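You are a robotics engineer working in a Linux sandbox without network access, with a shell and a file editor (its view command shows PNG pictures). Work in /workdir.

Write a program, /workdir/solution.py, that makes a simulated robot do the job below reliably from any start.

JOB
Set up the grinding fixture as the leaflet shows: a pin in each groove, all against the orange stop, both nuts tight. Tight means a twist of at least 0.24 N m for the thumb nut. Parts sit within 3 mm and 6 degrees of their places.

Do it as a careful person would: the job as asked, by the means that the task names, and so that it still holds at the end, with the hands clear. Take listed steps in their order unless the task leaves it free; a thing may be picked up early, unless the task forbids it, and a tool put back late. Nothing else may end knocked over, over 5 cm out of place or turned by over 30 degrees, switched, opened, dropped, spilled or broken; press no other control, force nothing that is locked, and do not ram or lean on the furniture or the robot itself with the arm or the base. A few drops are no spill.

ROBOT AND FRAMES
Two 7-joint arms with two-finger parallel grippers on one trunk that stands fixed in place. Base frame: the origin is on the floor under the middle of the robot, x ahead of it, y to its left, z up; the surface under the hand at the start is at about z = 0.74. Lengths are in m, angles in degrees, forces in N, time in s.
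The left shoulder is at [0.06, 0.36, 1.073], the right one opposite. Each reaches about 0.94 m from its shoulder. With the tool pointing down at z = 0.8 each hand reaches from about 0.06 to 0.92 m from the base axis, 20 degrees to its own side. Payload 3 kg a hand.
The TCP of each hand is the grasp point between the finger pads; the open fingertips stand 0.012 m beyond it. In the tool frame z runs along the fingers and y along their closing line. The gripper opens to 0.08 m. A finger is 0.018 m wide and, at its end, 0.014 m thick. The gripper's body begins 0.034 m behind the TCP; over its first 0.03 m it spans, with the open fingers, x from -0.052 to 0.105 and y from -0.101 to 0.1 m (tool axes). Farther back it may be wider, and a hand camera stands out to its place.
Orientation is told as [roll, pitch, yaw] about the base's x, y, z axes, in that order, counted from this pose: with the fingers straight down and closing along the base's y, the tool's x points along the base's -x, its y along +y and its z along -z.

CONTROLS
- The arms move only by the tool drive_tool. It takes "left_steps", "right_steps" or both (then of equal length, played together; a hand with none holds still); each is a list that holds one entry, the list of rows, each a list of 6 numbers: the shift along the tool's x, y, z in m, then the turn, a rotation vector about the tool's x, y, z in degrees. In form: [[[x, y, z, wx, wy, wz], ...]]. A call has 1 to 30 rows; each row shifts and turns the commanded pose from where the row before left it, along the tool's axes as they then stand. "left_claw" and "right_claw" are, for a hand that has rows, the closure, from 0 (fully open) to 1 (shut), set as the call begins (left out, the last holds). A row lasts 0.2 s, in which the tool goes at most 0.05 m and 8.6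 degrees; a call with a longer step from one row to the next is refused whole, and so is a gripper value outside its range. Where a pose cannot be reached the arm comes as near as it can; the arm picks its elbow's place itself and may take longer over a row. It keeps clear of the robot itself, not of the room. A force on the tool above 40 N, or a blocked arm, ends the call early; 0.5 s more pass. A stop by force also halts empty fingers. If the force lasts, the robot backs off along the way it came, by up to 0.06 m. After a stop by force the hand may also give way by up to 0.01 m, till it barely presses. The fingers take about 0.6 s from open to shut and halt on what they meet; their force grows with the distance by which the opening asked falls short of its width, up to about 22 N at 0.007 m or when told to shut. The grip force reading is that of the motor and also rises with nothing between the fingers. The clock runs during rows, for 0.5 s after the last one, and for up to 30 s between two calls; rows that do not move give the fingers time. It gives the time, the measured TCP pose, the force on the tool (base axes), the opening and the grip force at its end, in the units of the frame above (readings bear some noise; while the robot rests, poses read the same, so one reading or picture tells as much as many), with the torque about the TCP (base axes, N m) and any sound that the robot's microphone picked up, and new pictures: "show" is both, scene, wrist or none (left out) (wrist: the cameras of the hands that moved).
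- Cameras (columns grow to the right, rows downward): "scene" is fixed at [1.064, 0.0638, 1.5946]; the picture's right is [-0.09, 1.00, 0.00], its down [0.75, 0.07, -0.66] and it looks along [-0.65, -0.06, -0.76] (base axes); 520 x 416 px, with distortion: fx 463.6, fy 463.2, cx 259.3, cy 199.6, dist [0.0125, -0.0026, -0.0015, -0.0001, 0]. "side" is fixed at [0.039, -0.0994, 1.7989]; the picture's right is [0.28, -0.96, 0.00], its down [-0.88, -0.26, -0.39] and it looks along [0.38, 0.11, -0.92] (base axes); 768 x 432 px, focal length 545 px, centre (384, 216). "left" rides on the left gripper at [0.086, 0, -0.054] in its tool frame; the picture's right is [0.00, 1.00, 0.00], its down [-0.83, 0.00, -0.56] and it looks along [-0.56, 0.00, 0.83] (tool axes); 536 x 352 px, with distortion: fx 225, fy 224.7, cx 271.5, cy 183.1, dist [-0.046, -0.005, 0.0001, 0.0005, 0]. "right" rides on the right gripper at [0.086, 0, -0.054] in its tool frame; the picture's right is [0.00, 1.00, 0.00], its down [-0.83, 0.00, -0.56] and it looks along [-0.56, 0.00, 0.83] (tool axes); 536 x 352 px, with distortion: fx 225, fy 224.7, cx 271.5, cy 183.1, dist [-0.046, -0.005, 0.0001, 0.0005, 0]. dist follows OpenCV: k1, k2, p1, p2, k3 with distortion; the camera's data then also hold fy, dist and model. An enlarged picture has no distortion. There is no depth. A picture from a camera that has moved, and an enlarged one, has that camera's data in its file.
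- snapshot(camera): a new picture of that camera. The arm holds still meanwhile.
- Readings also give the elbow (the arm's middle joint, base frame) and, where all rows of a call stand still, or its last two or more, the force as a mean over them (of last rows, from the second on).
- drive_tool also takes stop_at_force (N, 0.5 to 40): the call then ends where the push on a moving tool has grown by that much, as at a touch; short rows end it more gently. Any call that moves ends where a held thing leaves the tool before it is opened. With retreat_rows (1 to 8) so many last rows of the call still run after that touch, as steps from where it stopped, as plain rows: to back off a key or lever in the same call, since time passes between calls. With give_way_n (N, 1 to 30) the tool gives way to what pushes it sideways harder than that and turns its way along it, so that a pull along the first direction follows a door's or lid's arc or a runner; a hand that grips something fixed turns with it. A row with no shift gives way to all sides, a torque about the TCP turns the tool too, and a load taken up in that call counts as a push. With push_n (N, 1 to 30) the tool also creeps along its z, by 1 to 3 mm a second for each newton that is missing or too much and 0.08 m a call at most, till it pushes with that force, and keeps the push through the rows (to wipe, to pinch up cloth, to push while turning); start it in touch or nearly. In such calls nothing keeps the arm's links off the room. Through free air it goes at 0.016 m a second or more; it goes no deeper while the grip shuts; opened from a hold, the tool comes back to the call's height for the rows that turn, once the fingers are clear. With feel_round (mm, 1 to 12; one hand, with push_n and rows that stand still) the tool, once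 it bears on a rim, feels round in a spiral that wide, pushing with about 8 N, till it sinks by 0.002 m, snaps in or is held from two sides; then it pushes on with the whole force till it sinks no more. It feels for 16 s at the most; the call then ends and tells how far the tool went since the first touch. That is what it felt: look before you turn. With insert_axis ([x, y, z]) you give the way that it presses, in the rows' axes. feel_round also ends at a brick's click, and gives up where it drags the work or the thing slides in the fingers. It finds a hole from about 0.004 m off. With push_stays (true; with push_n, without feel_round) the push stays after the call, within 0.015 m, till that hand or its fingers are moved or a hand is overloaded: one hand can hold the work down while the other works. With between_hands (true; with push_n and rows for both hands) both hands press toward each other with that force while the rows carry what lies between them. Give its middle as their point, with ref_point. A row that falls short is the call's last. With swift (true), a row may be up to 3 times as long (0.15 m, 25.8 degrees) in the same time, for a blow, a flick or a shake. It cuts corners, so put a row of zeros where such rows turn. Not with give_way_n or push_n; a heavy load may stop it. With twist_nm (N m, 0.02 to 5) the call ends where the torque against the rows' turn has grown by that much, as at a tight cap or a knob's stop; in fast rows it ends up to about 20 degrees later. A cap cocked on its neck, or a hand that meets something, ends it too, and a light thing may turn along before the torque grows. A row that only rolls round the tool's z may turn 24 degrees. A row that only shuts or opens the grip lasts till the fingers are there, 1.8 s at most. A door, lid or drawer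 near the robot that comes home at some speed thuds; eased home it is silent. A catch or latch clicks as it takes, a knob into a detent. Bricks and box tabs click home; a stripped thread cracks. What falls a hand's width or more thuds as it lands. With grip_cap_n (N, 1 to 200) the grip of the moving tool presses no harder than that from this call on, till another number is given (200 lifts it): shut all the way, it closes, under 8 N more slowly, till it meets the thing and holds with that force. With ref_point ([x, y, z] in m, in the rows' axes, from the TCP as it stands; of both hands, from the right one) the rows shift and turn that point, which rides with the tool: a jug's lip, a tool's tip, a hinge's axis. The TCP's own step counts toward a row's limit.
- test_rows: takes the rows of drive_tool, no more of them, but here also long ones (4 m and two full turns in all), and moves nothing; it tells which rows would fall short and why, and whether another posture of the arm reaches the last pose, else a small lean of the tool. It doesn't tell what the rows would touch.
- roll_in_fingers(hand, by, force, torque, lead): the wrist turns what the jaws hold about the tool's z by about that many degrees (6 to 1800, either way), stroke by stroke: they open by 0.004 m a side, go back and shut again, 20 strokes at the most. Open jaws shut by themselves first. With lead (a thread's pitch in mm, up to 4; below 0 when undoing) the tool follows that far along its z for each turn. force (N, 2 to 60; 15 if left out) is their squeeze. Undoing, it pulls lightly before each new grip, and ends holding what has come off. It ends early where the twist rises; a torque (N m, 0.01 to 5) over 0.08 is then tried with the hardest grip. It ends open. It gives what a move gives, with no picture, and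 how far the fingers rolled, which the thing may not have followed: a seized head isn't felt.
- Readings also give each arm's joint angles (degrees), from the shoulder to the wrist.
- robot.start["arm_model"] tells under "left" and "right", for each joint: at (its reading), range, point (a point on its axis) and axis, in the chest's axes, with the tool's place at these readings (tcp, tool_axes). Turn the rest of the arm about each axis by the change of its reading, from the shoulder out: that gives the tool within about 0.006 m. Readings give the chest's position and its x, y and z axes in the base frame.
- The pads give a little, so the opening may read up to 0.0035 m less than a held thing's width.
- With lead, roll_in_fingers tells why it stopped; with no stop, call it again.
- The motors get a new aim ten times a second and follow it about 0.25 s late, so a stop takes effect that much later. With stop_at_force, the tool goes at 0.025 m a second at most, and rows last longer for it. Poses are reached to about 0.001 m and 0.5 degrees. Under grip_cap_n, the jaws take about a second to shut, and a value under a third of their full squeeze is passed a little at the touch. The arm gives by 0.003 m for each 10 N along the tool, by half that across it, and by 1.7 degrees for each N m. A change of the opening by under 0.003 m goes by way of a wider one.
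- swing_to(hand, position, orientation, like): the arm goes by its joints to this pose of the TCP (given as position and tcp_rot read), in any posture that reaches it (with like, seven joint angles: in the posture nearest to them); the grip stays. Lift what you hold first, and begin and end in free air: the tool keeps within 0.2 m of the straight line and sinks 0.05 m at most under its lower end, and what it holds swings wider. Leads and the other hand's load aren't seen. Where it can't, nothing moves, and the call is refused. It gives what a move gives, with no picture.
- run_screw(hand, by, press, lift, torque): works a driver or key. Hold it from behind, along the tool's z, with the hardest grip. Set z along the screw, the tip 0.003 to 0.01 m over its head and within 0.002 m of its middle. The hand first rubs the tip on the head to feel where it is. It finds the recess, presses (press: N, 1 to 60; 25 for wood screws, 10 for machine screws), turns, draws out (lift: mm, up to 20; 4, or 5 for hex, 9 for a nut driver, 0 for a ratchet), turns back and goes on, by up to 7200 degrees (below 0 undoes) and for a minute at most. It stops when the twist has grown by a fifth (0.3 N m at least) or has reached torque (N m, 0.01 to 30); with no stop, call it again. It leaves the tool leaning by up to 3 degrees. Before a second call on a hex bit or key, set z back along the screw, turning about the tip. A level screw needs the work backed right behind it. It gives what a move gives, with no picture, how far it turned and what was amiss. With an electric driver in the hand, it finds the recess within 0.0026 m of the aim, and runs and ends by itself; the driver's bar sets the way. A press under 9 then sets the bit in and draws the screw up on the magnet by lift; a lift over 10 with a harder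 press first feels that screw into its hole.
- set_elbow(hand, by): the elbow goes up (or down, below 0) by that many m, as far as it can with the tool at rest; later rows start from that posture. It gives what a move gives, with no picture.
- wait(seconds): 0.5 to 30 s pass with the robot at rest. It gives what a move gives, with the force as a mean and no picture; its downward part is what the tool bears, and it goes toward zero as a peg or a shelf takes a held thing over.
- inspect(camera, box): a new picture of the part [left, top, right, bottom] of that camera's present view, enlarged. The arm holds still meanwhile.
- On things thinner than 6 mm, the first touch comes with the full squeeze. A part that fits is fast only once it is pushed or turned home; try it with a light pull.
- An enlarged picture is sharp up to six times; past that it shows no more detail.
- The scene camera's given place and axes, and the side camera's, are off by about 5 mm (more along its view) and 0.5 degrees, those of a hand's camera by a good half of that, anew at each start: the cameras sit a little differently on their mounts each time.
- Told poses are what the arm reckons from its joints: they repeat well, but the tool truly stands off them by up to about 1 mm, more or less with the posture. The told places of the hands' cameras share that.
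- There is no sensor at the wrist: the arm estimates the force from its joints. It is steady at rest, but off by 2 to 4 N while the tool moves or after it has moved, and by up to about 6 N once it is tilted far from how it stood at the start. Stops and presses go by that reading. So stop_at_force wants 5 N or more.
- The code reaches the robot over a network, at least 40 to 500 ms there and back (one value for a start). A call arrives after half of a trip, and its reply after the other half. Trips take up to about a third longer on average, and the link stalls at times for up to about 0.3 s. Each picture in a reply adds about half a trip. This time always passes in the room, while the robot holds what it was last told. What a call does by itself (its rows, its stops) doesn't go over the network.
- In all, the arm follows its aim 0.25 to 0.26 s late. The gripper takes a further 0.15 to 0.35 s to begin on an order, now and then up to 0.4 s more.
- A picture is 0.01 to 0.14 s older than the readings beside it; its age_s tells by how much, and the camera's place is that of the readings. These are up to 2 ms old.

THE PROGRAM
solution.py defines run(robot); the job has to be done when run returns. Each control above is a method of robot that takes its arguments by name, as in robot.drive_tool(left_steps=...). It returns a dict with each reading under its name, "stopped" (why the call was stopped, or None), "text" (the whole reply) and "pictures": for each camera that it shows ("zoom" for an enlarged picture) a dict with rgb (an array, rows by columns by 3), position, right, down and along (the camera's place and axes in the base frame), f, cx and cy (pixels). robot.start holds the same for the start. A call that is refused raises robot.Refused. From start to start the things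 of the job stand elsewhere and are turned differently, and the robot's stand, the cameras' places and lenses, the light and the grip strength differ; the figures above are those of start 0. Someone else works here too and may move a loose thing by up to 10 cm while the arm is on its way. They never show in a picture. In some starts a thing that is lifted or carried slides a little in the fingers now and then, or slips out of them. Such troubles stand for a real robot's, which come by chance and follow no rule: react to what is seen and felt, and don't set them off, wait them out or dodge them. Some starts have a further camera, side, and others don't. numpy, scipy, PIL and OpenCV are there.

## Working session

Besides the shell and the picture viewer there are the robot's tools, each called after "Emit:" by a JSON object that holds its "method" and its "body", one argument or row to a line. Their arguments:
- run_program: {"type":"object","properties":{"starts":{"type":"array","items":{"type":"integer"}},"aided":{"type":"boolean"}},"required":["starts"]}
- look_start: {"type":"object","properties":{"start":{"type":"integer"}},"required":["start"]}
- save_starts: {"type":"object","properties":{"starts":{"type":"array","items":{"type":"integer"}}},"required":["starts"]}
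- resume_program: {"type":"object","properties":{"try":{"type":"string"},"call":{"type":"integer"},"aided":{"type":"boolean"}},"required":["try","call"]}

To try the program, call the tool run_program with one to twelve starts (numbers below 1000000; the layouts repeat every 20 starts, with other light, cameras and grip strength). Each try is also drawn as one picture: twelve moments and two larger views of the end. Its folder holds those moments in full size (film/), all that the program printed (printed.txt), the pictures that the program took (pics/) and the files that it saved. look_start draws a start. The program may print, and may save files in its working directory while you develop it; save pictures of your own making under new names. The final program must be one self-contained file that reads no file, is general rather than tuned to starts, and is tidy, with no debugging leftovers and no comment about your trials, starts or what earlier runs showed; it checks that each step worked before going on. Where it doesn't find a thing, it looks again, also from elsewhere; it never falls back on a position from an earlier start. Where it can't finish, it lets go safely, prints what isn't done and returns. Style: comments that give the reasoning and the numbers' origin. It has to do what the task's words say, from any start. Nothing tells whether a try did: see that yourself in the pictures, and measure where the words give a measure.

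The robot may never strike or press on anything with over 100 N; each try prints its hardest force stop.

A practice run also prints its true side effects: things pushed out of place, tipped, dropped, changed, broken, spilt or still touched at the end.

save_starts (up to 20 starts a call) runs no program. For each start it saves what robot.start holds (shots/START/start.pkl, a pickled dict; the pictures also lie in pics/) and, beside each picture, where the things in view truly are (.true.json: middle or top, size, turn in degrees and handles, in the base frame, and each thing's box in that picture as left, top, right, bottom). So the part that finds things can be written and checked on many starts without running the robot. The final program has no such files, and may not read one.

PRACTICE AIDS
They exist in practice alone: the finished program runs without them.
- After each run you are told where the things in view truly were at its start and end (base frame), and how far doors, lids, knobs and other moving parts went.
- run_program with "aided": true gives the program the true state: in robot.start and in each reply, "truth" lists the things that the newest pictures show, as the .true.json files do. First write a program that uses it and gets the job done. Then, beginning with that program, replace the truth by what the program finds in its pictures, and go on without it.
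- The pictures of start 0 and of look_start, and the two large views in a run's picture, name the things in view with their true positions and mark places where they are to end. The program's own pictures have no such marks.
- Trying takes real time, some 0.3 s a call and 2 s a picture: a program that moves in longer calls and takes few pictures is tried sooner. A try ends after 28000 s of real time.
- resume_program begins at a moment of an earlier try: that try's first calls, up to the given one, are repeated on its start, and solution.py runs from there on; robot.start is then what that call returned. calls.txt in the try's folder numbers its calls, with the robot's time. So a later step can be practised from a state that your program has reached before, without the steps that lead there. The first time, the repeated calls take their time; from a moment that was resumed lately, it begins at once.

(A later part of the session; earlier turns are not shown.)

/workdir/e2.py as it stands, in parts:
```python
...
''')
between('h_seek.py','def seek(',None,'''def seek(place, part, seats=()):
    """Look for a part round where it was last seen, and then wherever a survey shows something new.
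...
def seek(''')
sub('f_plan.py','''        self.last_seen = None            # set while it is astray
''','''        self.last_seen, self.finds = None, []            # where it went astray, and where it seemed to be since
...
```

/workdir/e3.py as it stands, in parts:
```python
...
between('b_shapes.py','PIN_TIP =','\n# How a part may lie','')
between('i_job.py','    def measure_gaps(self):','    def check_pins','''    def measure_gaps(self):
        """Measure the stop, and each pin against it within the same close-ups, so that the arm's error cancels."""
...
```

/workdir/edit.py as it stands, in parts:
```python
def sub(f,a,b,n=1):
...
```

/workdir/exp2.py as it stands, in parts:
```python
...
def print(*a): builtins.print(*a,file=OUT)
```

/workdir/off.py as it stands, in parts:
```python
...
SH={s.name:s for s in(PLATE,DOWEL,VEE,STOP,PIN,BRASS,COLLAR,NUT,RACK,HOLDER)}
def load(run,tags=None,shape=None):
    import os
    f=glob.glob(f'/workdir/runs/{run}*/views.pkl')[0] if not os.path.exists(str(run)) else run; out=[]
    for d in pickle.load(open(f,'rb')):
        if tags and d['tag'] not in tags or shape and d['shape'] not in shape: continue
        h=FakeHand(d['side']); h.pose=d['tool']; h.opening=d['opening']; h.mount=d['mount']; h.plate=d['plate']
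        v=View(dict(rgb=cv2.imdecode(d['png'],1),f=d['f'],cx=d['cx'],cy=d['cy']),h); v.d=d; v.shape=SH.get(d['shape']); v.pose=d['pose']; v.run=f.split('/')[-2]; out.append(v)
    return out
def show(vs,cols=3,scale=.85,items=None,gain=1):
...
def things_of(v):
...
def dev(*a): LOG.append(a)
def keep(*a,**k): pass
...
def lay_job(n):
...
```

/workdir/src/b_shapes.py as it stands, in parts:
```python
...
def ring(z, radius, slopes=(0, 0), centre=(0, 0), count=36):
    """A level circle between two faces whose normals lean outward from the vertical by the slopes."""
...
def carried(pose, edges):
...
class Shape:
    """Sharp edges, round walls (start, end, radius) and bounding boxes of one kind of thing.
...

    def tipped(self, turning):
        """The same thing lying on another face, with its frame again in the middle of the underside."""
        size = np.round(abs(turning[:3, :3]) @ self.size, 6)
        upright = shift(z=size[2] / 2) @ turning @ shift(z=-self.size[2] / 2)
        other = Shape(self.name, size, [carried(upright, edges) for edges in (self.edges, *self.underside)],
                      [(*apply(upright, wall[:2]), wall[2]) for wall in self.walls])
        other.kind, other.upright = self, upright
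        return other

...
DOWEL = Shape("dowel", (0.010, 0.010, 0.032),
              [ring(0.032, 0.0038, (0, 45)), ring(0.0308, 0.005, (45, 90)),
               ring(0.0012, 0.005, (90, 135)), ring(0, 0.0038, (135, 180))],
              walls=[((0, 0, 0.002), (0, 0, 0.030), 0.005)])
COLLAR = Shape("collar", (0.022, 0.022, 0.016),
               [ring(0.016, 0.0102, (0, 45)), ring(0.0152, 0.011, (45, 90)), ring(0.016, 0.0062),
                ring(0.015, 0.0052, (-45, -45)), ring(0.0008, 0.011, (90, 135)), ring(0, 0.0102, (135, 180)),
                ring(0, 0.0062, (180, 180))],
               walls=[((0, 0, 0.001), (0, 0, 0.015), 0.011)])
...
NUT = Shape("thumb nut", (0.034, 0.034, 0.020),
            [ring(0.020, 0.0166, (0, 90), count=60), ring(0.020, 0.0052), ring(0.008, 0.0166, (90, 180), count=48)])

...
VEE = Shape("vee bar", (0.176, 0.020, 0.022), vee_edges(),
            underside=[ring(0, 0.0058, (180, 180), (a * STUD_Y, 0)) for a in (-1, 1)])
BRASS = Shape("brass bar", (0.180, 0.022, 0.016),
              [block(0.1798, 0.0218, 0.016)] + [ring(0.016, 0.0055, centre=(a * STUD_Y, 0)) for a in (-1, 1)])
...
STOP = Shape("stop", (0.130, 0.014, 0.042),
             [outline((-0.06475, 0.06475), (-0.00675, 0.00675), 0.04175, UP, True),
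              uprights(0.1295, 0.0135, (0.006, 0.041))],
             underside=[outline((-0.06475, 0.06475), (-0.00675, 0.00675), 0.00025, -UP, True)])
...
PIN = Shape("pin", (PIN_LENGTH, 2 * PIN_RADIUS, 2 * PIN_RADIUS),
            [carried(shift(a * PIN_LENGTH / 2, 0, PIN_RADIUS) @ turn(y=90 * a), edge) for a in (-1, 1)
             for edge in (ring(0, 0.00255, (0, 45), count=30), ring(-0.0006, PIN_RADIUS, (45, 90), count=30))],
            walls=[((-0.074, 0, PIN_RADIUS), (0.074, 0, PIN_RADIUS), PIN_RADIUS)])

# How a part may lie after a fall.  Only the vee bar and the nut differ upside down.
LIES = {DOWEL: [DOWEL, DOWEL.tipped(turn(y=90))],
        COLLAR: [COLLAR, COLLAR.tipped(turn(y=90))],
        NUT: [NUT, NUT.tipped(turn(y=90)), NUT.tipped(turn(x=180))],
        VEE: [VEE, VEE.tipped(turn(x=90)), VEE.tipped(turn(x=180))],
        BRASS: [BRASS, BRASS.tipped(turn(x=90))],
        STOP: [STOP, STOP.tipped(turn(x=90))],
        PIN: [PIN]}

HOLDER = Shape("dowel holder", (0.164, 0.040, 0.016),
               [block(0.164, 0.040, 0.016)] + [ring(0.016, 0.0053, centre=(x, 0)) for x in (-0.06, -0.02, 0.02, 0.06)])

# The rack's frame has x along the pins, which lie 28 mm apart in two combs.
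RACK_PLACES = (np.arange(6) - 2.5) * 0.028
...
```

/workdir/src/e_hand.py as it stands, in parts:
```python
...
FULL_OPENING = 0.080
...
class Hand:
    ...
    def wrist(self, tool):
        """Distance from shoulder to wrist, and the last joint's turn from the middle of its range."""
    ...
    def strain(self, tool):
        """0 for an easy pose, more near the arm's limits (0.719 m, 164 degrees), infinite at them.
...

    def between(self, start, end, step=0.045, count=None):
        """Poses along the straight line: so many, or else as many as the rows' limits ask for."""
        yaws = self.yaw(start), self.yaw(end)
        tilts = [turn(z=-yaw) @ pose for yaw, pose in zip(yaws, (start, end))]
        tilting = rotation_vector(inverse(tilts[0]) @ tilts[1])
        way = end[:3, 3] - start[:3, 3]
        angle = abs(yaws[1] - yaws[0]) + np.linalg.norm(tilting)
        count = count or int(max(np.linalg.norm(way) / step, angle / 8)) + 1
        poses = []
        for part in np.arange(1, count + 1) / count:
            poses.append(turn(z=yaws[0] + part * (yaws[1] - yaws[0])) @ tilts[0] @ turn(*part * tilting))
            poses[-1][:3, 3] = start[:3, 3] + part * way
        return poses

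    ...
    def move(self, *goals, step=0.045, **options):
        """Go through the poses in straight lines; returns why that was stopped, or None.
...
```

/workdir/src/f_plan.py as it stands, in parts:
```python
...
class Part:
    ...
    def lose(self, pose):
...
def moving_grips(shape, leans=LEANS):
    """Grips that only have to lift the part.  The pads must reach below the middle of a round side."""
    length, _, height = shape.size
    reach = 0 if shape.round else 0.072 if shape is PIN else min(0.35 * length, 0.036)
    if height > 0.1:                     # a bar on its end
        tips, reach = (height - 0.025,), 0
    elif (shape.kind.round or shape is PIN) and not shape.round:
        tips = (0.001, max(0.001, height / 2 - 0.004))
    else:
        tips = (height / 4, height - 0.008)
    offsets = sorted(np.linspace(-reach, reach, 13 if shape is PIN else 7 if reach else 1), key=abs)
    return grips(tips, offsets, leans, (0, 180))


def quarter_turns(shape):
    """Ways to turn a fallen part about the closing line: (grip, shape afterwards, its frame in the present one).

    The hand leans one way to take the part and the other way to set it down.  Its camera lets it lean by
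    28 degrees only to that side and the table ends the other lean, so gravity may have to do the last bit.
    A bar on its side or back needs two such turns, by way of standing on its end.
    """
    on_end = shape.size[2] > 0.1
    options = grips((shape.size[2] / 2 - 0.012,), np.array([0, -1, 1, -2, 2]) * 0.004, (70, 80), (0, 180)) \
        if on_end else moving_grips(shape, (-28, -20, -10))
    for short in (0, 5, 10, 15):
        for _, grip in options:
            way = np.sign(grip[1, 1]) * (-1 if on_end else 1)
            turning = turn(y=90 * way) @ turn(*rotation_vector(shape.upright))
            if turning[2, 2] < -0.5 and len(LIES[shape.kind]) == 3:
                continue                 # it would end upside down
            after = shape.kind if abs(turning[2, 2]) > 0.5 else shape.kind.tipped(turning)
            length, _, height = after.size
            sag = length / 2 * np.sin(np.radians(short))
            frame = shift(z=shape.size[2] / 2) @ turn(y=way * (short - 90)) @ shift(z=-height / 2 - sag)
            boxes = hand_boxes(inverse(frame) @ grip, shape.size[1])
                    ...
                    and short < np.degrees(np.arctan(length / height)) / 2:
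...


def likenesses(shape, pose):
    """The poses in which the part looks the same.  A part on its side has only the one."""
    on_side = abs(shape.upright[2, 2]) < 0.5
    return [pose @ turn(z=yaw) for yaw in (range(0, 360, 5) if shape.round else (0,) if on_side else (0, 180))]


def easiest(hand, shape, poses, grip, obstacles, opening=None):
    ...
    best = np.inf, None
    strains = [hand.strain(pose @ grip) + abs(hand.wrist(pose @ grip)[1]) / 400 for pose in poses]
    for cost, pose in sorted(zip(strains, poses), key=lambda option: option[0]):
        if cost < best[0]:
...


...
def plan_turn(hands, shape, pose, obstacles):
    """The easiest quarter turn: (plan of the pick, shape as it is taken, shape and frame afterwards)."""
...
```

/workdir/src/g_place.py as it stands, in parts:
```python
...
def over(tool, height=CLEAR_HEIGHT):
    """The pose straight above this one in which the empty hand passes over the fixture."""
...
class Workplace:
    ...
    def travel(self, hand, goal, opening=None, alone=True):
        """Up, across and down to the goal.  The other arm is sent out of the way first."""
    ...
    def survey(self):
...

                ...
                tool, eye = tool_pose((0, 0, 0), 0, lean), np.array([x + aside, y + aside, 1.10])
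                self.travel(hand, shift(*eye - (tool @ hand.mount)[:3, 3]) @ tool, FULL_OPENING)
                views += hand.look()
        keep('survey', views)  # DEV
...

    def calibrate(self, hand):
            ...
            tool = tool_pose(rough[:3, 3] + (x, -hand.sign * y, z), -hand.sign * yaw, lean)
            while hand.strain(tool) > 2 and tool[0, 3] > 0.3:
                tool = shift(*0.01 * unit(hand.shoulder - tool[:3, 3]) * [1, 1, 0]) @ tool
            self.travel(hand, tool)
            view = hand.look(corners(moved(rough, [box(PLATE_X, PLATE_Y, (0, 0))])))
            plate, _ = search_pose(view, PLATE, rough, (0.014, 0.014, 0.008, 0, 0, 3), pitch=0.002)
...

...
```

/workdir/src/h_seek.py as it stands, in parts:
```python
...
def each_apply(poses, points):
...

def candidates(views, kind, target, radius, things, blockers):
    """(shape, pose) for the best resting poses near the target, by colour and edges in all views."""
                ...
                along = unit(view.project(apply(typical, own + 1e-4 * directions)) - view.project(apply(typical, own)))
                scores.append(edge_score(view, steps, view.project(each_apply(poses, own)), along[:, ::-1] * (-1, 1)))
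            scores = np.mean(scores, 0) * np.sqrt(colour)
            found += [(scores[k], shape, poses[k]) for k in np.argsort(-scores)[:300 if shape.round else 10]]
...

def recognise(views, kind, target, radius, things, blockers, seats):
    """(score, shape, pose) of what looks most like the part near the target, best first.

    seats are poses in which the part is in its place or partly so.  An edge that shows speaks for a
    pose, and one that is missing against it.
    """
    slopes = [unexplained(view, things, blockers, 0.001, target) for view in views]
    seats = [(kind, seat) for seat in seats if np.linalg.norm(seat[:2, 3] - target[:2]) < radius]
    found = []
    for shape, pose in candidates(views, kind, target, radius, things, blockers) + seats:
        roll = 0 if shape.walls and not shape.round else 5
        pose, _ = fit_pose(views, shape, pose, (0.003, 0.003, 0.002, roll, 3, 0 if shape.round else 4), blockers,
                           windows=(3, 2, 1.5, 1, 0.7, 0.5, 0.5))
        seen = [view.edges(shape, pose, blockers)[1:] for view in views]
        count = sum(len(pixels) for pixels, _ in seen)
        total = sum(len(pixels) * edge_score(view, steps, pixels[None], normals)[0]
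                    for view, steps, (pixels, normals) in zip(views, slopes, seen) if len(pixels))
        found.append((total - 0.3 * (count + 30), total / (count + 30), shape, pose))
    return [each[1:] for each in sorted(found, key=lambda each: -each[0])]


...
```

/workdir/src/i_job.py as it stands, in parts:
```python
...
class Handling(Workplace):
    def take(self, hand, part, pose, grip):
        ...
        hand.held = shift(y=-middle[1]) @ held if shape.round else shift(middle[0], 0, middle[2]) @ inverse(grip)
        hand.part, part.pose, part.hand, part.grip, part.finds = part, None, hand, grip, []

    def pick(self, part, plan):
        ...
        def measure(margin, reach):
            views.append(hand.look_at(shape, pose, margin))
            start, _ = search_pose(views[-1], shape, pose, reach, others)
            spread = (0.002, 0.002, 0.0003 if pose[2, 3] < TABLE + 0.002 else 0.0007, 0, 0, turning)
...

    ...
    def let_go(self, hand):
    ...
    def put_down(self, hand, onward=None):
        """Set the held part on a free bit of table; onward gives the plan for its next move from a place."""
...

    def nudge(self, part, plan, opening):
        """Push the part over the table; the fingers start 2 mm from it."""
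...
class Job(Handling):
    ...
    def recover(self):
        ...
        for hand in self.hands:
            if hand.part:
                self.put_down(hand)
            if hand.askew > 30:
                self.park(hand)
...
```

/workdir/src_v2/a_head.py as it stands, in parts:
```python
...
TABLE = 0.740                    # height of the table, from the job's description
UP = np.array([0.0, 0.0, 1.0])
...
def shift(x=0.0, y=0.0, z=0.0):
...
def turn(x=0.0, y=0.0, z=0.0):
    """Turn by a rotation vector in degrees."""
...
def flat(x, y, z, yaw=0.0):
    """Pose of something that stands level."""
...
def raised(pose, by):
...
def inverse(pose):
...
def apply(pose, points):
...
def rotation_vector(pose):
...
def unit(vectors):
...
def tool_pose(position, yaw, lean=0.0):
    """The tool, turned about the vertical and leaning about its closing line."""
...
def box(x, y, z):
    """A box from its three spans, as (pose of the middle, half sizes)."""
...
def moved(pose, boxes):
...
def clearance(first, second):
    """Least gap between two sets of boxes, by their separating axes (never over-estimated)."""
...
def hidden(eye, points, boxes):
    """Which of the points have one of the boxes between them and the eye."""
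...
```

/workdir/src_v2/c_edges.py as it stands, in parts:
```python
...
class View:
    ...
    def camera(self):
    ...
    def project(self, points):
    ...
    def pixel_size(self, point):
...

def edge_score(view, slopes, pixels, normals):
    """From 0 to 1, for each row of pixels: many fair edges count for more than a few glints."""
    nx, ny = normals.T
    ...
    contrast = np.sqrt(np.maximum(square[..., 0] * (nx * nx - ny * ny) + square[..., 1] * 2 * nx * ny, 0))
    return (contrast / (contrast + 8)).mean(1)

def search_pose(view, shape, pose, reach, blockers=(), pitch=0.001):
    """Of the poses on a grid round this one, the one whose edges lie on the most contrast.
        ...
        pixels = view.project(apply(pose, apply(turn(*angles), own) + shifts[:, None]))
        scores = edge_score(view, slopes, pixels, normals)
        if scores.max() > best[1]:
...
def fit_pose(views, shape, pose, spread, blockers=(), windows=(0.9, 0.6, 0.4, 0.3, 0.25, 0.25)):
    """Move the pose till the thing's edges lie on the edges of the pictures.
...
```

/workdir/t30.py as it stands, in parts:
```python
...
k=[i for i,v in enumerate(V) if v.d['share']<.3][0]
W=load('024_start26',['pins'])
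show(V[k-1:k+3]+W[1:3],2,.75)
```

View /workdir/view/a.png

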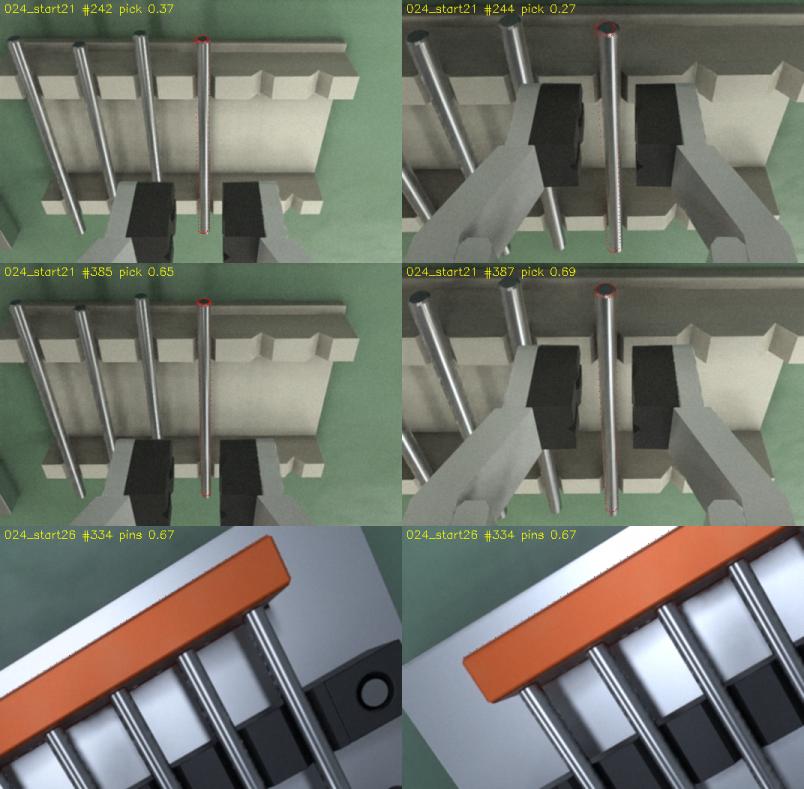

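```bash
cd /workdir && cat edit.py | head -20; cat > e1.py <<'E'
from edit import *
sub('src/b_shapes.py','''        PIN: [PIN]}
''','''        PIN: [PIN]}
# A nut also comes to rest aslant, on the rims of its boss and its head.
NUT_ASLANT = shift(z=0.0066) @ turn(y=47) @ shift(z=0.0) 
''')
sub('src/e_hand.py','''    def between(self,''','''    def within_reach(self, tool):
        """The pose, drawn toward the shoulder as far as it takes to be an easy one."""
        while self.strain(tool) > 2 and tool[0, 3] > 0.3:
            tool = shift(*0.01 * unit(self.shoulder - tool[:3, 3]) * [1, 1, 0]) @ tool
        return tool

    def between(self,''')
sub('src/g_place.py','''                self.travel(hand, shift(*eye - (tool @ hand.mount)[:3, 3]) @ tool, FULL_OPENING)
''','''                self.travel(hand, hand.within_reach(shift(*eye - (tool @ hand.mount)[:3, 3]) @ tool), FULL_OPENING)
''')
sub('src/g_place.py','''            while hand.strain(tool) > 2 and tool[0, 3] > 0.3:
                tool = shift(*0.01 * unit(hand.shoulder - tool[:3, 3]) * [1, 1, 0]) @ tool
            self.travel(hand, tool)
''','''            self.travel(hand, hand.within_reach(tool))
''')
E
python3 e1.py; cat > t31.py <<'E'
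from off import *
j=lay_job(0)
for aside in (0,.05,-.05):
  for hand,y in ((j.left,.3),(j.right,-.3),(j.right,0)):
    for x,lean in ((.44,20),(.62,0)):
        tool,eye=tool_pose((0,0,0),0,lean),np.array([x+aside,y+aside,1.1]); t=shift(*eye-(tool@hand.mount)[:3,3])@tool
        print(aside,hand.side[0],round(hand.strain(t),1),np.round((hand.within_reach(t)-t)[:2,3]*100).tolist(),round(hand.wrist(t)[0],3),end=' | ')
  print()
V=[v for v in load('024_start38',['seek']) if v.shape is NUT and v.d['call']==578]
BOSS=lambda r:Shape('b',(.034,.034,.02),[NUT.edges,ring(0,r,(90,180))],walls=[((0,0,0),(0,0,.004),r)])
best=[]
for yaw in range(0,360,20):
    p0=flat(.561,.214,TABLE+.017,yaw)@turn(y=45)@shift(z=-.014)
    p,s=fit_pose(V,NUT,p0,(.005,.005,.005,10,10,0),windows=(5,4,3,2,1.5,1,.7,.5,.5)); best.append((s,yaw,p))
s,yaw,p=max(best,key=lambda e:e[0]); print(s,yaw,p[:3,3]*1e3,np.degrees(np.arccos(p[2,2])))
for r in np.arange(.008,.0111,.0005): print(r,round(fit_pose(V,Shape('b',(.034,.034,.02),[ring(0,r,(90,180),count=90)]),p,(1e-5,)*3+(0,0,0),windows=(.3,))[1],2),end='; ')
print(min(apply(p,ring(.008,.017)[:,:3])[:,2]),min(apply(p,ring(0,.0095)[:,:3])[:,2]))
show(V,3,.7,lambda v:[(BOSS(.0095),p)],gain=1.8)
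E
python3 t31.py
```

```text
def sub(f,a,b,n=1):
    s=open('/workdir/src/'+f).read(); assert s.count(a)>=1,(f,a[:60]); open('/workdir/src/'+f,'w').write(s.replace(a,b) if n==0 else s.replace(a,b,n))
def between(f,a,b,new):
    """replace from the start of a up to (not including) b"""
    s=open('/workdir/src/'+f).read(); i=s.index(a); j=s.index(b,i+len(a)) if b else len(s); open('/workdir/src/'+f,'w').write(s[:i]+new+s[j:])Traceback (most recent call last):
  File "/workdir/e1.py", line 2, in <module>
    sub('src/b_shapes.py','''        PIN: [PIN]}
    ~~~^^^^^^^^^^^^^^^^^^^^^^^^^^^^^^^^^^^^^^^^^
    ''','''        PIN: [PIN]}
    ^^^^^^^^^^^^^^^^^^^^^^^^^^
    # A nut also comes to rest aslant, on the rims of its boss and its head.
    ^^^^^^^^^^^^^^^^^^^^^^^^^^^^^^^^^^^^^^^^^^^^^^^^^^^^^^^^^^^^^^^^^^^^^^^^
    NUT_ASLANT = shift(z=0.0066) @ turn(y=47) @ shift(z=0.0)
    ^^^^^^^^^^^^^^^^^^^^^^^^^^^^^^^^^^^^^^^^^^^^^^^^^^^^^^^^
    ''')
    ^^^^
  File "/workdir/edit.py", line 2, in sub
    s=open('/workdir/src/'+f).read(); assert s.count(a)>=1,(f,a[:60]); open('/workdir/src/'+f,'w').write(s.replace(a,b) if n==0 else s.replace(a,b,n))
      ~~~~^^^^^^^^^^^^^^^^^^^
FileNotFoundError: [Errno 2] No such file or directory: '/workdir/src/src/b_shapes.py'
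Traceback (most recent call last):
  File "/workdir/t31.py", line 7, in <module>
    print(aside,hand.side[0],round(hand.strain(t),1),np.round((hand.within_reach(t)-t)[:2,3]*100).tolist(),round(hand.wrist(t)[0],3),end=' | ')
                                                               ^^^^^^^^^^^^^^^^^
AttributeError: 'Hand' object has no attribute 'within_reach'
```

View /workdir/view/a.png

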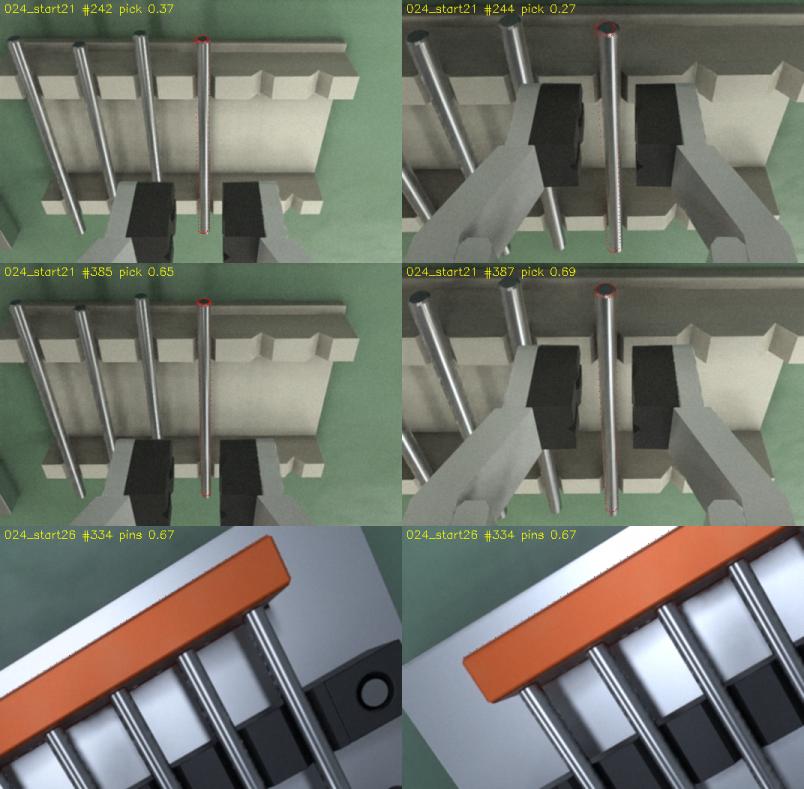

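```bash
cd /workdir && sed -i "s#'src/#'#" e1.py && python3 e1.py && python3 t31.py
```

```text
0 l 0.0 [0.0, 0.0] 0.467 | 0 l 0.0 [0.0, 0.0] 0.59 | 0 r 0.0 [0.0, 0.0] 0.467 | 0 r 0.0 [0.0, 0.0] 0.59 | 0 r 0.0 [0.0, 0.0] 0.568 | 0 r 0.2 [0.0, 0.0] 0.677 | 
0.05 l 0.0 [0.0, 0.0] 0.511 | 0.05 l 0.0 [0.0, 0.0] 0.635 | 0.05 r 0.0 [0.0, 0.0] 0.521 | 0.05 r 0.0 [0.0, 0.0] 0.643 | 0.05 r 0.0 [0.0, 0.0] 0.634 | 0.05 r inf [-4.0, -3.0] 0.743 | 
-0.05 l 0.0 [0.0, 0.0] 0.429 | -0.05 l 0.0 [0.0, 0.0] 0.549 | -0.05 r 0.0 [0.0, 0.0] 0.418 | -0.05 r 0.0 [0.0, 0.0] 0.54 | -0.05 r 0.0 [0.0, 0.0] 0.502 | -0.05 r 0.0 [0.0, 0.0] 0.612 | 
0.6091954022988506 40 [549.91 213.79 748.34] 51.87166442948587
0.008 0.53; 0.0085 0.7; 0.009000000000000001 0.69; 0.009500000000000001 0.22; 0.010000000000000002 0.27; 0.010500000000000002 0.36; 0.011000000000000003 0.2; 0.7399114815814531 0.7408685510417296
```

```bash
cd /workdir && cat > e1.py <<'E'
from edit import *
between('b_shapes.py','# How a part may lie after a fall','HOLDER =','''# How a part may lie after a fall.  Only the vee bar and the nut differ upside down.
# A nut also rests aslant on the rims of boss and head, 6 mm lower than on the corner of its box.
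SLANT = 48
NUT_ASLANT = NUT.tipped(turn(y=SLANT), sunk=0.006)
LIES = {DOWEL: [DOWEL, DOWEL.tipped(turn(y=90))],
        COLLAR: [COLLAR, COLLAR.tipped(turn(y=90))],
        NUT: [NUT, NUT.tipped(turn(y=90)), NUT.tipped(turn(x=180)), NUT_ASLANT],
        VEE: [VEE, VEE.tipped(turn(x=90)), VEE.tipped(turn(x=180))],
        BRASS: [BRASS, BRASS.tipped(turn(x=90))],
        STOP: [STOP, STOP.tipped(turn(x=90))],
        PIN: [PIN]}

''')
between('b_shapes.py','    def tipped(self','        other.kind, other','''    def tipped(self, turning, sunk=0.0):
        """The same thing lying on another face, with its frame again in the middle of the underside."""
        size = np.round(abs(turning[:3, :3]) @ self.size, 6)
        upright = shift(z=size[2] / 2 - sunk) @ turning @ shift(z=-self.size[2] / 2)
        edges = [carried(upright, edges) for edges in (self.edges, *self.underside)]
        other = Shape(self.name, size - sunk * UP, edges, [(*apply(upright, wall[:2]), wall[2]) for wall in self.walls])
''')
sub('b_shapes.py','''ring(0.020, 0.0052), ring(0.008, 0.0166, (90, 180), count=48)])''','''ring(0.020, 0.0052), ring(0.008, 0.0166, (90, 180), count=48)],
            underside=[ring(0, 0.0088, (90, 180)), ring(0, 0.0052, (180, 180))])''')
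sub('f_plan.py','''        tips = (0.001, max(0.001, height / 2 - 0.004))
''','''        tips = max(0.001, height / 2 - 0.009), max(0.001, height / 2 - 0.004)
        reach = reach if shape is PIN else 0.35 * shape.kind.size[2]
''')
sub('f_plan.py','''    for short in (0, 5, 10, 15):
''','''    angle = SLANT if shape is NUT_ASLANT else 90
    middle = shape.upright @ shift(z=shape.kind.size[2] / 2)
    for short in (0, 5, 10, 15):
''')
between('f_plan.py','            turning = turn(y=90 * way)','            after = shape.kind','''            turning = turn(y=angle * way) @ turn(*rotation_vector(shape.upright))
            if 0.01 < abs(turning[2, 2]) < 0.99 or (turning[2, 2] < -0.5 and shape.kind in (VEE, NUT)):
                continue                 # it would end aslant or upside down
''')
sub('f_plan.py','frame = shift(z=shape.size[2] / 2) @ turn(y=way * (short - 90))','frame = shift(*middle[:3, 3]) @ turn(y=way * (short - angle))')
sub('f_plan.py','''    on_side = abs(shape.upright[2, 2]) < 0.5
''','''    on_side = abs(shape.upright[2, 2]) < 0.9
''')
sub('f_plan.py','''    strains = [hand.strain(pose @ grip) + abs(hand.wrist(pose @ grip)[1]) / 400 for pose in poses]
''','''    # The hand comes straight down, so its closing line should be level even where the part is not.
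    strains = [hand.strain(tool) + abs(hand.wrist(tool)[1]) / 400 + 20 * abs(tool[2, 1]) for tool in np.array(poses) @ grip]
''')
sub('h_seek.py','''    seats = [(kind, seat) for seat in seats if np.linalg.norm(seat[:2, 3] - target[:2]) < radius]
    found = []
    for shape, pose in candidates(views, kind, target, radius, things, blockers) + seats:
''','''    behind = [known_edges(view, things, blockers, target) for view in views]
    loose = candidates(views, kind, target, radius, things, blockers)
    seated = [(kind, seat) for seat in seats if np.linalg.norm(seat[:2, 3] - target[:2]) < radius]
    found = []
    for number, (shape, pose) in enumerate(loose + seated):
''')
sub('h_seek.py','''        seen = [view.edges''','''        core = [(middle, half - 0.4 * half.min()) for middle, half in moved(pose, shape.boxes)]
        if number < len(loose) and clearance([(core[0][0], np.zeros(3))], blockers) < 0:
            continue                     # it is a piece of something else, such as a stud
        seen = [view.edges''')
sub('h_seek.py','''        found.append((total - 0.3''','''        total -= sum((scores - 0.3)[hidden(view.camera[:3, 3], points, core)].sum()
                     for view, (points, scores) in zip(views, behind))
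        found.append((total - 0.3''')
sub('h_seek.py','''    pose, and one that is missing against it.
''','''    pose, and one that is missing against it; so does an edge of another thing that the part would hide.
''')
sub('h_seek.py','''def candidates(''','''def known_edges(view, things, blockers, target):
    """The points on the known things' edges that face the camera, and how well each of them shows."""
    slopes = view.slopes(max(1, round(0.0005 / view.pixel_size(target))))
    points, scores = [np.zeros((0, 3))], [np.zeros(0)]
    for shape, pose in things:
        own, pixels, normals = view.edges(shape, pose, blockers)
        if len(own):
            points.append(apply(pose, own))
            scores.append(edge_scores(view, slopes, pixels[None], normals)[0])
    return np.vstack(points), np.concatenate(scores)


def candidates(''')
sub('c_edges.py','''def edge_score(view, slopes, pixels, normals):
    """From 0 to 1, for each row of pixels: many''','''def edge_scores(view, slopes, pixels, normals):
    """From 0 to 1 for each of the rows of pixels, so that many''')
sub('c_edges.py','return (contrast / (contrast + 8)).mean(1)','return contrast / (contrast + 8)')
sub('c_edges.py','scores = edge_score(view, slopes, pixels, normals)','scores = edge_scores(view, slopes, pixels, normals).mean(1)')
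sub('h_seek.py','''                scores.append(edge_score(view, steps, view.project(each_apply(poses, own)), along[:, ::-1] * (-1, 1)))
''','''                pixels = view.project(each_apply(poses, own))
                scores.append(edge_scores(view, steps, pixels, along[:, ::-1] * (-1, 1)).mean(1))
''')
sub('h_seek.py','len(pixels) * edge_score(view, steps, pixels[None], normals)[0]','edge_scores(view, steps, pixels[None], normals).sum()')
E
python3 e1.py; grep -n "edge_score(" src/*.py; cat > t32.py <<'E'
from off import *
import sys,time
from multiprocessing import Pool
def one(a):
    r,W=a; V=load(r,['seek']); W=[v for v in V if v.d['call']==W]; v=W[0]
    things=things_of(v); bl=[(m,h-.001) for s,p in things for m,h in moved(p,s.boxes)]
    f=recognise(W,v.shape,v.d['target'],v.d['radius'],things,bl,v.d['seats'])
    n=lambda p:'%d,%d,%d'%tuple(p[:3,3]*1e3)
    return '%s %s r%.2f old %.2f %d %s new %s'%(r[2:3]+r[9:],v.shape.name[:3],v.d['radius'],v.d['share'],v.d['lie'],n(v.pose) if v.pose is not None else '',' '.join('%.2f %d %s'%(s,LIES[v.shape].index(k),n(p)) for s,k,p in f[:1]))
jobs=[]
for r,m in (('024_start38',16),('024_start24',14),('024_start26',10),('024_start39',14),('024_start35',9)):
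    D=[d for d in pickle.load(open(f'runs/{r}/views.pkl','rb')) if d['tag']=='seek' and d['radius']<.1]
    seen=[]
    for d in D:
        if len(seen)<m and d['pose'] is not None and all(np.linalg.norm(d['pose'][:3,3]-p)>.012 for p in seen): seen.append(d['pose'][:3,3]); jobs.append((r,d['call']))
with Pool(8) as p: print('\n'.join(p.map(one,jobs,1)))
E
nproc; time OMP_NUM_THREADS=1 python3 t32.py
```

```text
2
Still running in the background as job /tmp/bash_jobs.1000/adcdae66ae2f (pid 6424).
```

```bash
cd /workdir && cat > e2.py <<'E'
from edit import *
between('i_job.py','            start, _ = search_pose(views[-1], shape, pose, reach, others)','            keep(','''            starts = [search_pose(views[-1], shape, pose, reach, others)[0]]
            if shape is PIN:             # the glint along a pin is easily taken for its side
                starts += [pose @ shift(y=y) for y in (0, -0.001, 0.001)]
            spread = (0.002, 0.002, 0.0003 if pose[2, 3] < TABLE + 0.002 else 0.0007, 0, 0, turning)
            fits = [fit_pose(views, shape, start, spread, others)[0] for start in starts]
            share, fitted = max(((fit_pose(views[-1:], shape, fit, spread, others, (0.4, 0.3))[1], fit) for fit in fits),
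                                key=lambda each: each[0])
''')
sub('i_job.py','''hand.part, part.pose, part.hand, part.grip, part.finds = part, None, hand, grip, []''','''hand.part, part.pose, part.hand, part.grip = part, None, hand, grip''')
sub('i_job.py','''    def nudge(self''','''    def unload(self, hand):
        """Put the load down; if it cannot be carried, lower it till it is borne and let go of it there."""
        part = hand.part
        try:
            self.put_down(hand)
        except Trouble:
            if hand.part:
                hand.move(raised(hand.pose, TABLE - hand.pose[2, 3]), step=0.002, stop_at_force=6)
                self.let_go(hand)
                part.lose(part.pose)
                hand.move(over(hand.pose))

    def nudge(self''')
sub('i_job.py','''            if hand.part:
                self.put_down(hand)
            if hand.askew''','''            if hand.part:
                self.unload(hand)
            if hand.askew''')
sub('i_job.py','''                if hand.part:
                    self.put_down(hand)
                self.park''','''                if hand.part:
                    self.unload(hand)
                self.park''')
E
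python3 e2.py; cat > t33.py <<'E'
from off import *
import re
res=[]
for r in ('024_start21','024_start39','023_start3'):
    V=[v for v in load(r,['pick']) if v.shape is PIN]
    L=re.findall(r'LOOK(\d) pin (\S+) \[(.*?)\]\[(.*?)\]',open(f'runs/{r}/dev.txt').read())
    out=[]
    for v,(k,s,d,w) in zip(V,L):
        if k=='1':
            pose=v.pose@inverse(shift(*np.array(d.split(),float)/1e3)@turn(*np.array(w.split(),float))); views=[]
        views.append(v)
        starts=[search_pose(v,PIN,pose,(0.001,0.002,0,0,0,1) if k=='1' else (0,)*6)[0]]+[pose@shift(y=y) for y in (0,-.001,.001)]
        sp=(0.002,0.002,0.0007,0,0,3)
        fits=[fit_pose(views,PIN,st,sp)[0] for st in starts]
        share,pose=max(((fit_pose(views[-1:],PIN,f,sp,(),(.4,.3))[1],f) for f in fits),key=lambda e:e[0])
        out.append('%s>%.2f'%(s[1:4],share))
    print(r,' '.join(out))
E
OMP_NUM_THREADS=1 python3 t33.py; cat /tmp/bash_jobs.1000/adcdae66ae2f/stdout
```

```text
Shell command timed out.
Tool interaction exceeded 880.0 seconds.
```

```bash

```

```text
(no output)
```

```bash
cd /workdir && pkill -f t32.py; free -g | head -2; grep -c "def unload" src/i_job.py; grep -c "glint along" src/i_job.py; ls t33.py; python3 - <<'E'
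s=open('off.py').read()
s=s.replace("def load(run,tags=None,shape=None):","def load(run,tags=None,shape=None,calls=None):").replace("if tags and d['tag'] not in tags or shape and d['shape'] not in shape: continue","if tags and d['tag'] not in tags or shape and d['shape'] not in shape or calls and d['call'] not in calls: continue")
open('off.py','w').write(s)
s=open('t32.py').read()
s=s.replace("V=load(r,['seek']); W=[v for v in V if v.d['call']==W]","W=load(r,['seek'],calls=[W])").replace("with Pool(8) as p: print('\\n'.join(p.map(one,jobs,1)))","del D\nwith Pool(2) as p: print('\\n'.join(p.map(one,jobs,1)))")
open('t32.py','w').write(s)
E
time OMP_NUM_THREADS=1 timeout 550 python3 t32.py
```

```text
               total        used        free      shared  buff/cache   available
Mem:               3           0           3           0           0           3
1
1
t33.py
438 dow r0.02 old 0.51 1 491,142,739 new 0.51 1 491,142,739
438 bra r0.04 old 0.77 0 598,-127,739 new 0.77 0 598,-127,739
438 col r0.02 old 0.78 0 497,37,740 new 0.78 0 497,37,740
438 thu r0.02 old 0.43 2 560,213,741 new 0.64 3 556,216,741
438 thu r0.02 old 0.34 1 627,129,781 new 0.17 1 628,128,778
438 thu r0.02 old 0.37 1 633,140,780 new 0.13 1 635,142,778
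438 thu r0.02 old 0.40 1 634,69,783 new 0.26 1 638,69,783
438 thu r0.02 old 0.42 1 633,113,781 new 0.29 1 633,113,781
438 thu r0.02 old 0.40 1 864,17,795 new 0.38 0 862,19,788
438 thu r0.02 old 0.42 0 865,44,790 new 0.42 2 871,56,794
438 thu r0.02 old 0.45 1 712,46,784 new 0.30 1 713,46,782
438 thu r0.02 old 0.48 1 714,89,781 new 0.35 1 711,89,781
438 thu r0.02 old 0.45 1 725,112,780 new 0.28 1 712,112,781
438 thu r0.02 old 0.43 1 634,90,782 new 0.28 1 637,90,783
438 thu r0.02 old 0.41 1 710,107,781 new 0.22 1 709,96,779
438 thu r0.02 old 0.41 1 632,47,784 new 0.31 1 648,35,778
424 dow r0.02 old 0.41 1 628,-60,751 new 0.40 1 628,-60,751
424 dow r0.02 old 0.45 1 605,-141,739 new 0.45 1 605,-141,739
424 dow r0.02 old 0.28 1 628,109,750 new 0.27 1 628,109,750
424 dow r0.02 old 0.39 0 630,-47,755 new 0.33 0 630,-46,755
424 dow r0.02 old 0.35 1 560,273,766 new 0.31 1 560,273,766
424 dow r0.02 old 0.33 1 554,243,769 new 0.29 1 554,243,769
424 dow r0.02 old 0.35 1 575,327,765 new 0.32 1 575,327,765
426 sto r0.04 old 0.77 0 656,-379,740 new 0.77 0 656,-379,740
426 bra r0.04 old 0.80 0 628,-103,740 new 0.80 0 628,-103,740
426 pin r0.04 old 0.48 0 722,-63,775 new 0.49 0 722,-63,775
426 pin r0.04 old 0.46 0 729,-19,778 new 0.40 0 720,-44,773
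426 pin r0.04 old 0.50 0 723,-48,779 new 0.51 0 723,-48,779
426 pin r0.04 old 0.50 0 745,-10,780 new 0.52 0 745,-10,780
426 thu r0.02 old 0.71 0 582,-99,739 new 0.71 0 582,-99,739
426 thu r0.02 old 0.58 0 692,-101,778 new 0.65 0 692,-101,778
439 dow r0.02 old 0.51 0 514,50,740 new 0.51 0 514,50,740
439 dow r0.02 old 0.59 0 667,0,746 new 0.59 0 667,0,746
439 vee r0.04 old 0.70 0 482,-10,739 new 0.70 0 482,-10,739
439 pin r0.04 old 0.44 0 674,309,756 new 0.27 0 668,322,764
439 pin r0.04 old 0.39 0 645,250,767 new 0.38 0 645,250,767
439 pin r0.04 old 0.41 0 671,329,764 new 0.25 0 668,322,764
439 pin r0.04 old 0.31 0 677,285,754 new 0.30 0 671,306,759
439 pin r0.04 old 0.30 0 681,101,766 new 0.30 0 681,101,766
439 pin r0.04 old 0.36 0 633,44,775 new 0.25 0 633,44,775
439 pin r0.04 old 0.40 0 668,325,746 new 0.40 0 668,326,746
439 pin r0.04 old 0.49 0 630,86,776 new 0.53 0 630,86,776
439 pin r0.04 old 0.47 0 631,130,776 new 0.51 0 631,130,776
439 col r0.02 old 0.73 0 718,-58,740 new 0.73 0 718,-58,740
435 dow r0.02 old 0.55 0 534,108,756 new 0.55 0 534,108,756
435 dow r0.02 old 0.64 0 539,61,756 new 0.64 0 539,61,756
435 pin r0.04 old 0.44 0 709,49,768 new 0.46 0 709,49,768
435 pin r0.04 old 0.30 0 632,49,766 new 0.30 0 632,49,766
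435 pin r0.04 old 0.32 0 558,49,767 new 0.31 0 558,49,767
435 pin r0.04 old 0.29 0 604,45,769 new 0.25 0 630,44,765
435 pin r0.04 old 0.33 0 583,-18,781 new 0.27 0 584,34,795
435 pin r0.04 old 0.27 0 638,273,765 new 0.25 0 655,293,749
435 pin r0.04 old 0.31 0 636,261,763 new 0.30 0 636,260,763
real	1m2.451s
user	1m58.760s
sys	0m1.535s
```

```bash
cd /workdir && python3 - <<'E'
from edit import *
sub('h_seek.py','if number < len(loose) and clearance(','if number < len(loose) and kind.round and clearance(')
E
OMP_NUM_THREADS=1 timeout 300 python3 t33.py; f(){ sed -n "$2,$3p" runs/024_start$1/dev.txt | grep -vE "^ +#|AUDIT|TEXT|CLUTTER|PLATE|0.115" | sed -E 's/ +/ /g' | cut -c1-110; }; f 39 296 330 | head -8; f 39 560 900 | head -44; cat > t34.py <<'E'
from off import *
j=lay_job(18); 
for yaw in range(0,360,45):
    p,b,a,f=plan_turn(j.hands,NUT_ASLANT,flat(.45,.1,TABLE,yaw),[])
    print(yaw,round(p.cost,1),p.hand and p.hand.side,a is NUT,np.round(p.grip[:3,3]*1e3),np.round(np.degrees(np.arcsin(-p.grip[0,2]))),np.round((inverse(f)@p.grip)[:3,3]*1e3),np.round(np.degrees(np.arccos(-(inverse(f)@p.grip)[2,2]))))
E
timeout 200 python3 t34.py
```

```text
024_start21 .72>0.71 .72>0.74 .78>0.76 .69>0.64 .37>0.68 .26>0.68 .65>0.66 .68>0.69 .36>0.71 .23>0.72 .30>0.28 .24>0.28 .26>0.35 .44>0.64 .37>0.69 .63>0.68 .73>0.67 .70>0.71 .69>0.70
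024_start39 .40>0.68 .32>0.68 .52>0.62 .35>0.63 .91>0.89 .74>0.75 .82>0.83 .85>0.87 .53>0.54 .42>0.64 .50>0.50 .36>0.55 .66>0.65 .60>0.60 .45>0.46 .45>0.69 .44>0.53 .40>0.54 .51>0.55 .35>0.37 .49>0.72 .43>0.55
023_start3 .70>0.68 .76>0.75 .71>0.66 .76>0.81 .45>0.67 .69>0.72 .70>0.69 .63>0.68 .70>0.71 .04>0.04 .68>0.69 .75>0.70 .82>0.82 .91>0.93 .37>0.36 .31>0.27 .60>0.59 .51>0.56 .48>0.61 .37>0.41 .44>0.46 .34>0.33 .42>0.49 .33>0.40 .49>0.51 .48>0.46 .56>0.57 .48>0.50 .42>0.54 .50>0.49 .50>0.55 .36>0.54 .53>0.55 .44>0.45 .69>0.68 .77>0.78 .73>0.73 .79>0.82
HELD pin 0.442 0.507 [ -1.06 0.54 -12.12][0.02 9.92 0.34]
PUT pin 1.094 4 [480. -25. 740.] -45.000
TROUBLE the pin did not go in as it was held
RACK 0.864 [-0.25 0.51 0.03][ 0. 0. -0.22]
PIN 0.522 [ 0.46 0.11 -0. ][-0. 0. 0.]
PIN 0.507 [-0.52 0.09 -0. ][-0. 0. -0.]
PIN 0.547 [-0.07 0.14 -0. ][-0. 0. 0.]
PIN 0.594 [-0.5 0.2 -0. ][-0. 0. -0.]
PUT pin 0.081 1 [430. 275. 740.] 90.000
TROUBLE no hand can get at the pin
SEEK pin [662.66 325.66 749.51] 0.040 (0.4, 0, '[668. 326. 747.]') (0.38, 0, '[665. 324. 748.]') (0.36, 0, '[6
SEEK pin [631.79 46.07 780.86] 0.040 (0.31, 0, '[635. 48. 775.]') (0.31, 0, '[634. 45. 775.]') (0.3, 0, '[633.
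SEEK pin [656.55 92.75 767.62] 0.040 (0.3, 0, '[682. 101. 766.]') (0.29, 0, '[650. 102. 767.]') (0.28, 0, '[65
RACK 0.799 [-0.1 0.41 0.15][-0. 0. -0.02]
PIN 0.430 [-0.31 -0.39 0. ][0. 0. 0.]
TROUBLE no hand can get at the pin
SEEK pin [662.39 325.81 751.21] 0.040 (0.41, 0, '[668. 326. 747.]') (0.38, 0, '[663. 324. 750.]') (0.37, 0, '[
SEEK pin [646. 251.47 767.41] 0.040 (0.4, 0, '[645. 254. 766.]') (0.33, 0, '[661. 256. 767.]') (0.33, 0, '[661
TROUBLE the right hand did not get there (out of reach)
SEEK pin [662.15 325.69 751.21] 0.040 (0.42, 0, '[664. 325. 748.]') (0.41, 0, '[667. 326. 746.]') (0.37, 0, '[
SEEK pin [645.91 252.12 767.44] 0.040 (0.4, 0, '[645. 251. 767.]') (0.32, 0, '[646. 251. 768.]') (0.31, 0, '[6
SEEK pin [631.75 46.22 780.42] 0.040 (0.38, 0, '[634. 45. 780.]') (0.35, 0, '[634. 48. 781.]') (0.29, 0, '[621
SEEK pin [656.47 92.96 767.64] 0.040 (0.31, 0, '[681. 101. 766.]') (0.29, 0, '[650. 102. 767.]') (0.28, 0, '[6
RACK 0.832 [-0.13 -0.24 -0.08][-0. 0. 0.1]
PIN 0.471 [ 0.19 0.42 -0. ][-0. -0. 0.]
PLAN pin left 0.689 [-71. 0. 7.] lean -0.000 at [645.63 250.98 767.36]
LOOK1 pin 0.451 [ 0.04 0.95 -0.11][-0. -0. -0.36]
LOOK2 pin 0.458 [-0.15 -0.11 0.43][ 0. 0. -0.02]
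HELD pin 0.776 0.745 [-0.04 0.28 0.01][-0. 0.24 0.17]
ABOVE [0.13 0.53 0.37][-0. -0.16 0.07]
SEAT pin [0.46 0.22 1.14][-0.01 -0.46 0.07]
PUSH 21.517 [-0.39 -0.03 -0.1 ][ 0. -0. 0.]
CHECK pin 0.375 [-0.35 0.31 -0. ][-0.02 -0. -0.03]
PLAN pin left 1.668 [-69. 0. 12.5] lean -0.000 at [430.65 275.31 740. ]
LOOK1 pin 0.447 [-0.05 -1.54 0.05][ 0. -0. 0.41]
LOOK2 pin 0.408 [-0.05 0.05 0.04][ 0. -0. -0.12]
HELD pin 0.784 0.714 [0.02 0.21 0.08][-0. 0.53 0.11]
ABOVE [0.13 0.25 1.29][-0.2 -0.07 0.22]
SEAT pin [0.71 0.64 0.47][-0.4 0.03 0.41]
PUSH 21.296 [ 0.74 -0.12 -0.51][0. 0. 0.]
CHECK pin 0.278 [-0.23 -0.08 0. ][ 0. -0. 0.04]
TROUBLE the pin is not in its place
SEEK pin [631.4 86.33 776.17] 0.040 (0.49, 0, '[630. 86. 777.]') (0.48, 0, '[630. 86. 776.]') (0.46, 0, '[631.
PUSH 0.785 [-0.07 0.23 0.36][ 0.1 -0. -0.21]
CHECK pin 0.326 [-0.18 0.24 0.01][-0.01 -0. 0.14]
PLAN pin left 1.676 [-69. 0. 12.5] lean -0.000 at [753.37 324.15 740. ]
LOOK1 pin 0.514 [ 0.33 -0.3 -0.04][-0. 0. 0.73]
LOOK2 pin 0.359 [ 0.09 0.01 -0.05][-0. 0. 0.03]
HELD pin 0.820 0.735 [-0.03 0.23 0.01][-0. 0.21 0.2 ]
ABOVE [ 0.57 0.65 -0.18][-0.1 0.21 0.11]
SEAT pin [0.34 0.27 0.38][-0.1 -0.09 0.21]
PUSH 21.709 [-0.39 -0.53 -0.2 ][-0. 0.1 -0. ]
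0 0.2 right True [ 5.  0. 21.] 10.0 [-2.  0. 18.] 38.0
45 0.2 left True [ 5.  0. 21.] 10.0 [-2.  0. 18.] 38.0
90 0.0 left True [ 5.  0. 21.] 10.0 [-2.  0. 18.] 38.0
135 0.1 left True [ 5.  0. 21.] 10.0 [-2.  0. 18.] 38.0
180 0.2 left True [ 5.  0. 21.] 10.0 [-2.  0. 18.] 38.0
225 0.1 right True [ 5.  0. 21.] 10.0 [-2.  0. 18.] 38.0
270 0.0 right True [ 5.  0. 21.] 10.0 [-2.  0. 18.] 38.0
315 0.1 right True [ 5.  0. 21.] 10.0 [-2.  0. 18.] 38.0
```

```bash
cd /workdir && cat > t35.py <<'E'
from off import *
O=[];N=[];M=[];X=[]
for r in ('024_start21','024_start39','023_start3','024_start26','024_start35','024_start22','024_start28'):
    for v in [v for v in load(r,['check']) if v.shape is PIN]:
        g=v.d['prior']; sp=(0.001,0.001,0.0002,1,0,0.3)
        def best(g): return max(fit_pose([v],PIN,g@shift(y=y),sp)[1] for y in (0,-.001,.001))
        O.append(v.d['share']); N.append(best(g)); M.append(best(g@shift(y=.011))); X.append((v.d['share'],v))
O,N,M=map(np.array,(O,N,M)); k=np.argsort(O); print(O[k][:14],N[k][:14],np.sort(M)[::-1][:10],np.median(O),np.median(N),np.median(M),sep='\n')
show([v for s,v in sorted(X,key=lambda e:e[0])[:4]],2,.7)
E
OMP_NUM_THREADS=1 timeout 400 python3 t35.py
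```

```text
[0.19 0.28 0.29 0.31 0.33 0.33 0.33 0.34 0.34 0.36 0.38 0.38 0.38 0.4 ]
[0.26 0.48 0.48 0.31 0.47 0.38 0.51 0.44 0.38 0.58 0.49 0.47 0.45 0.45]
[0.45 0.45 0.35 0.34 0.33 0.32 0.31 0.27 0.27 0.27]
0.4965034965034965
0.5347222222222222
0.1619718309859155
```

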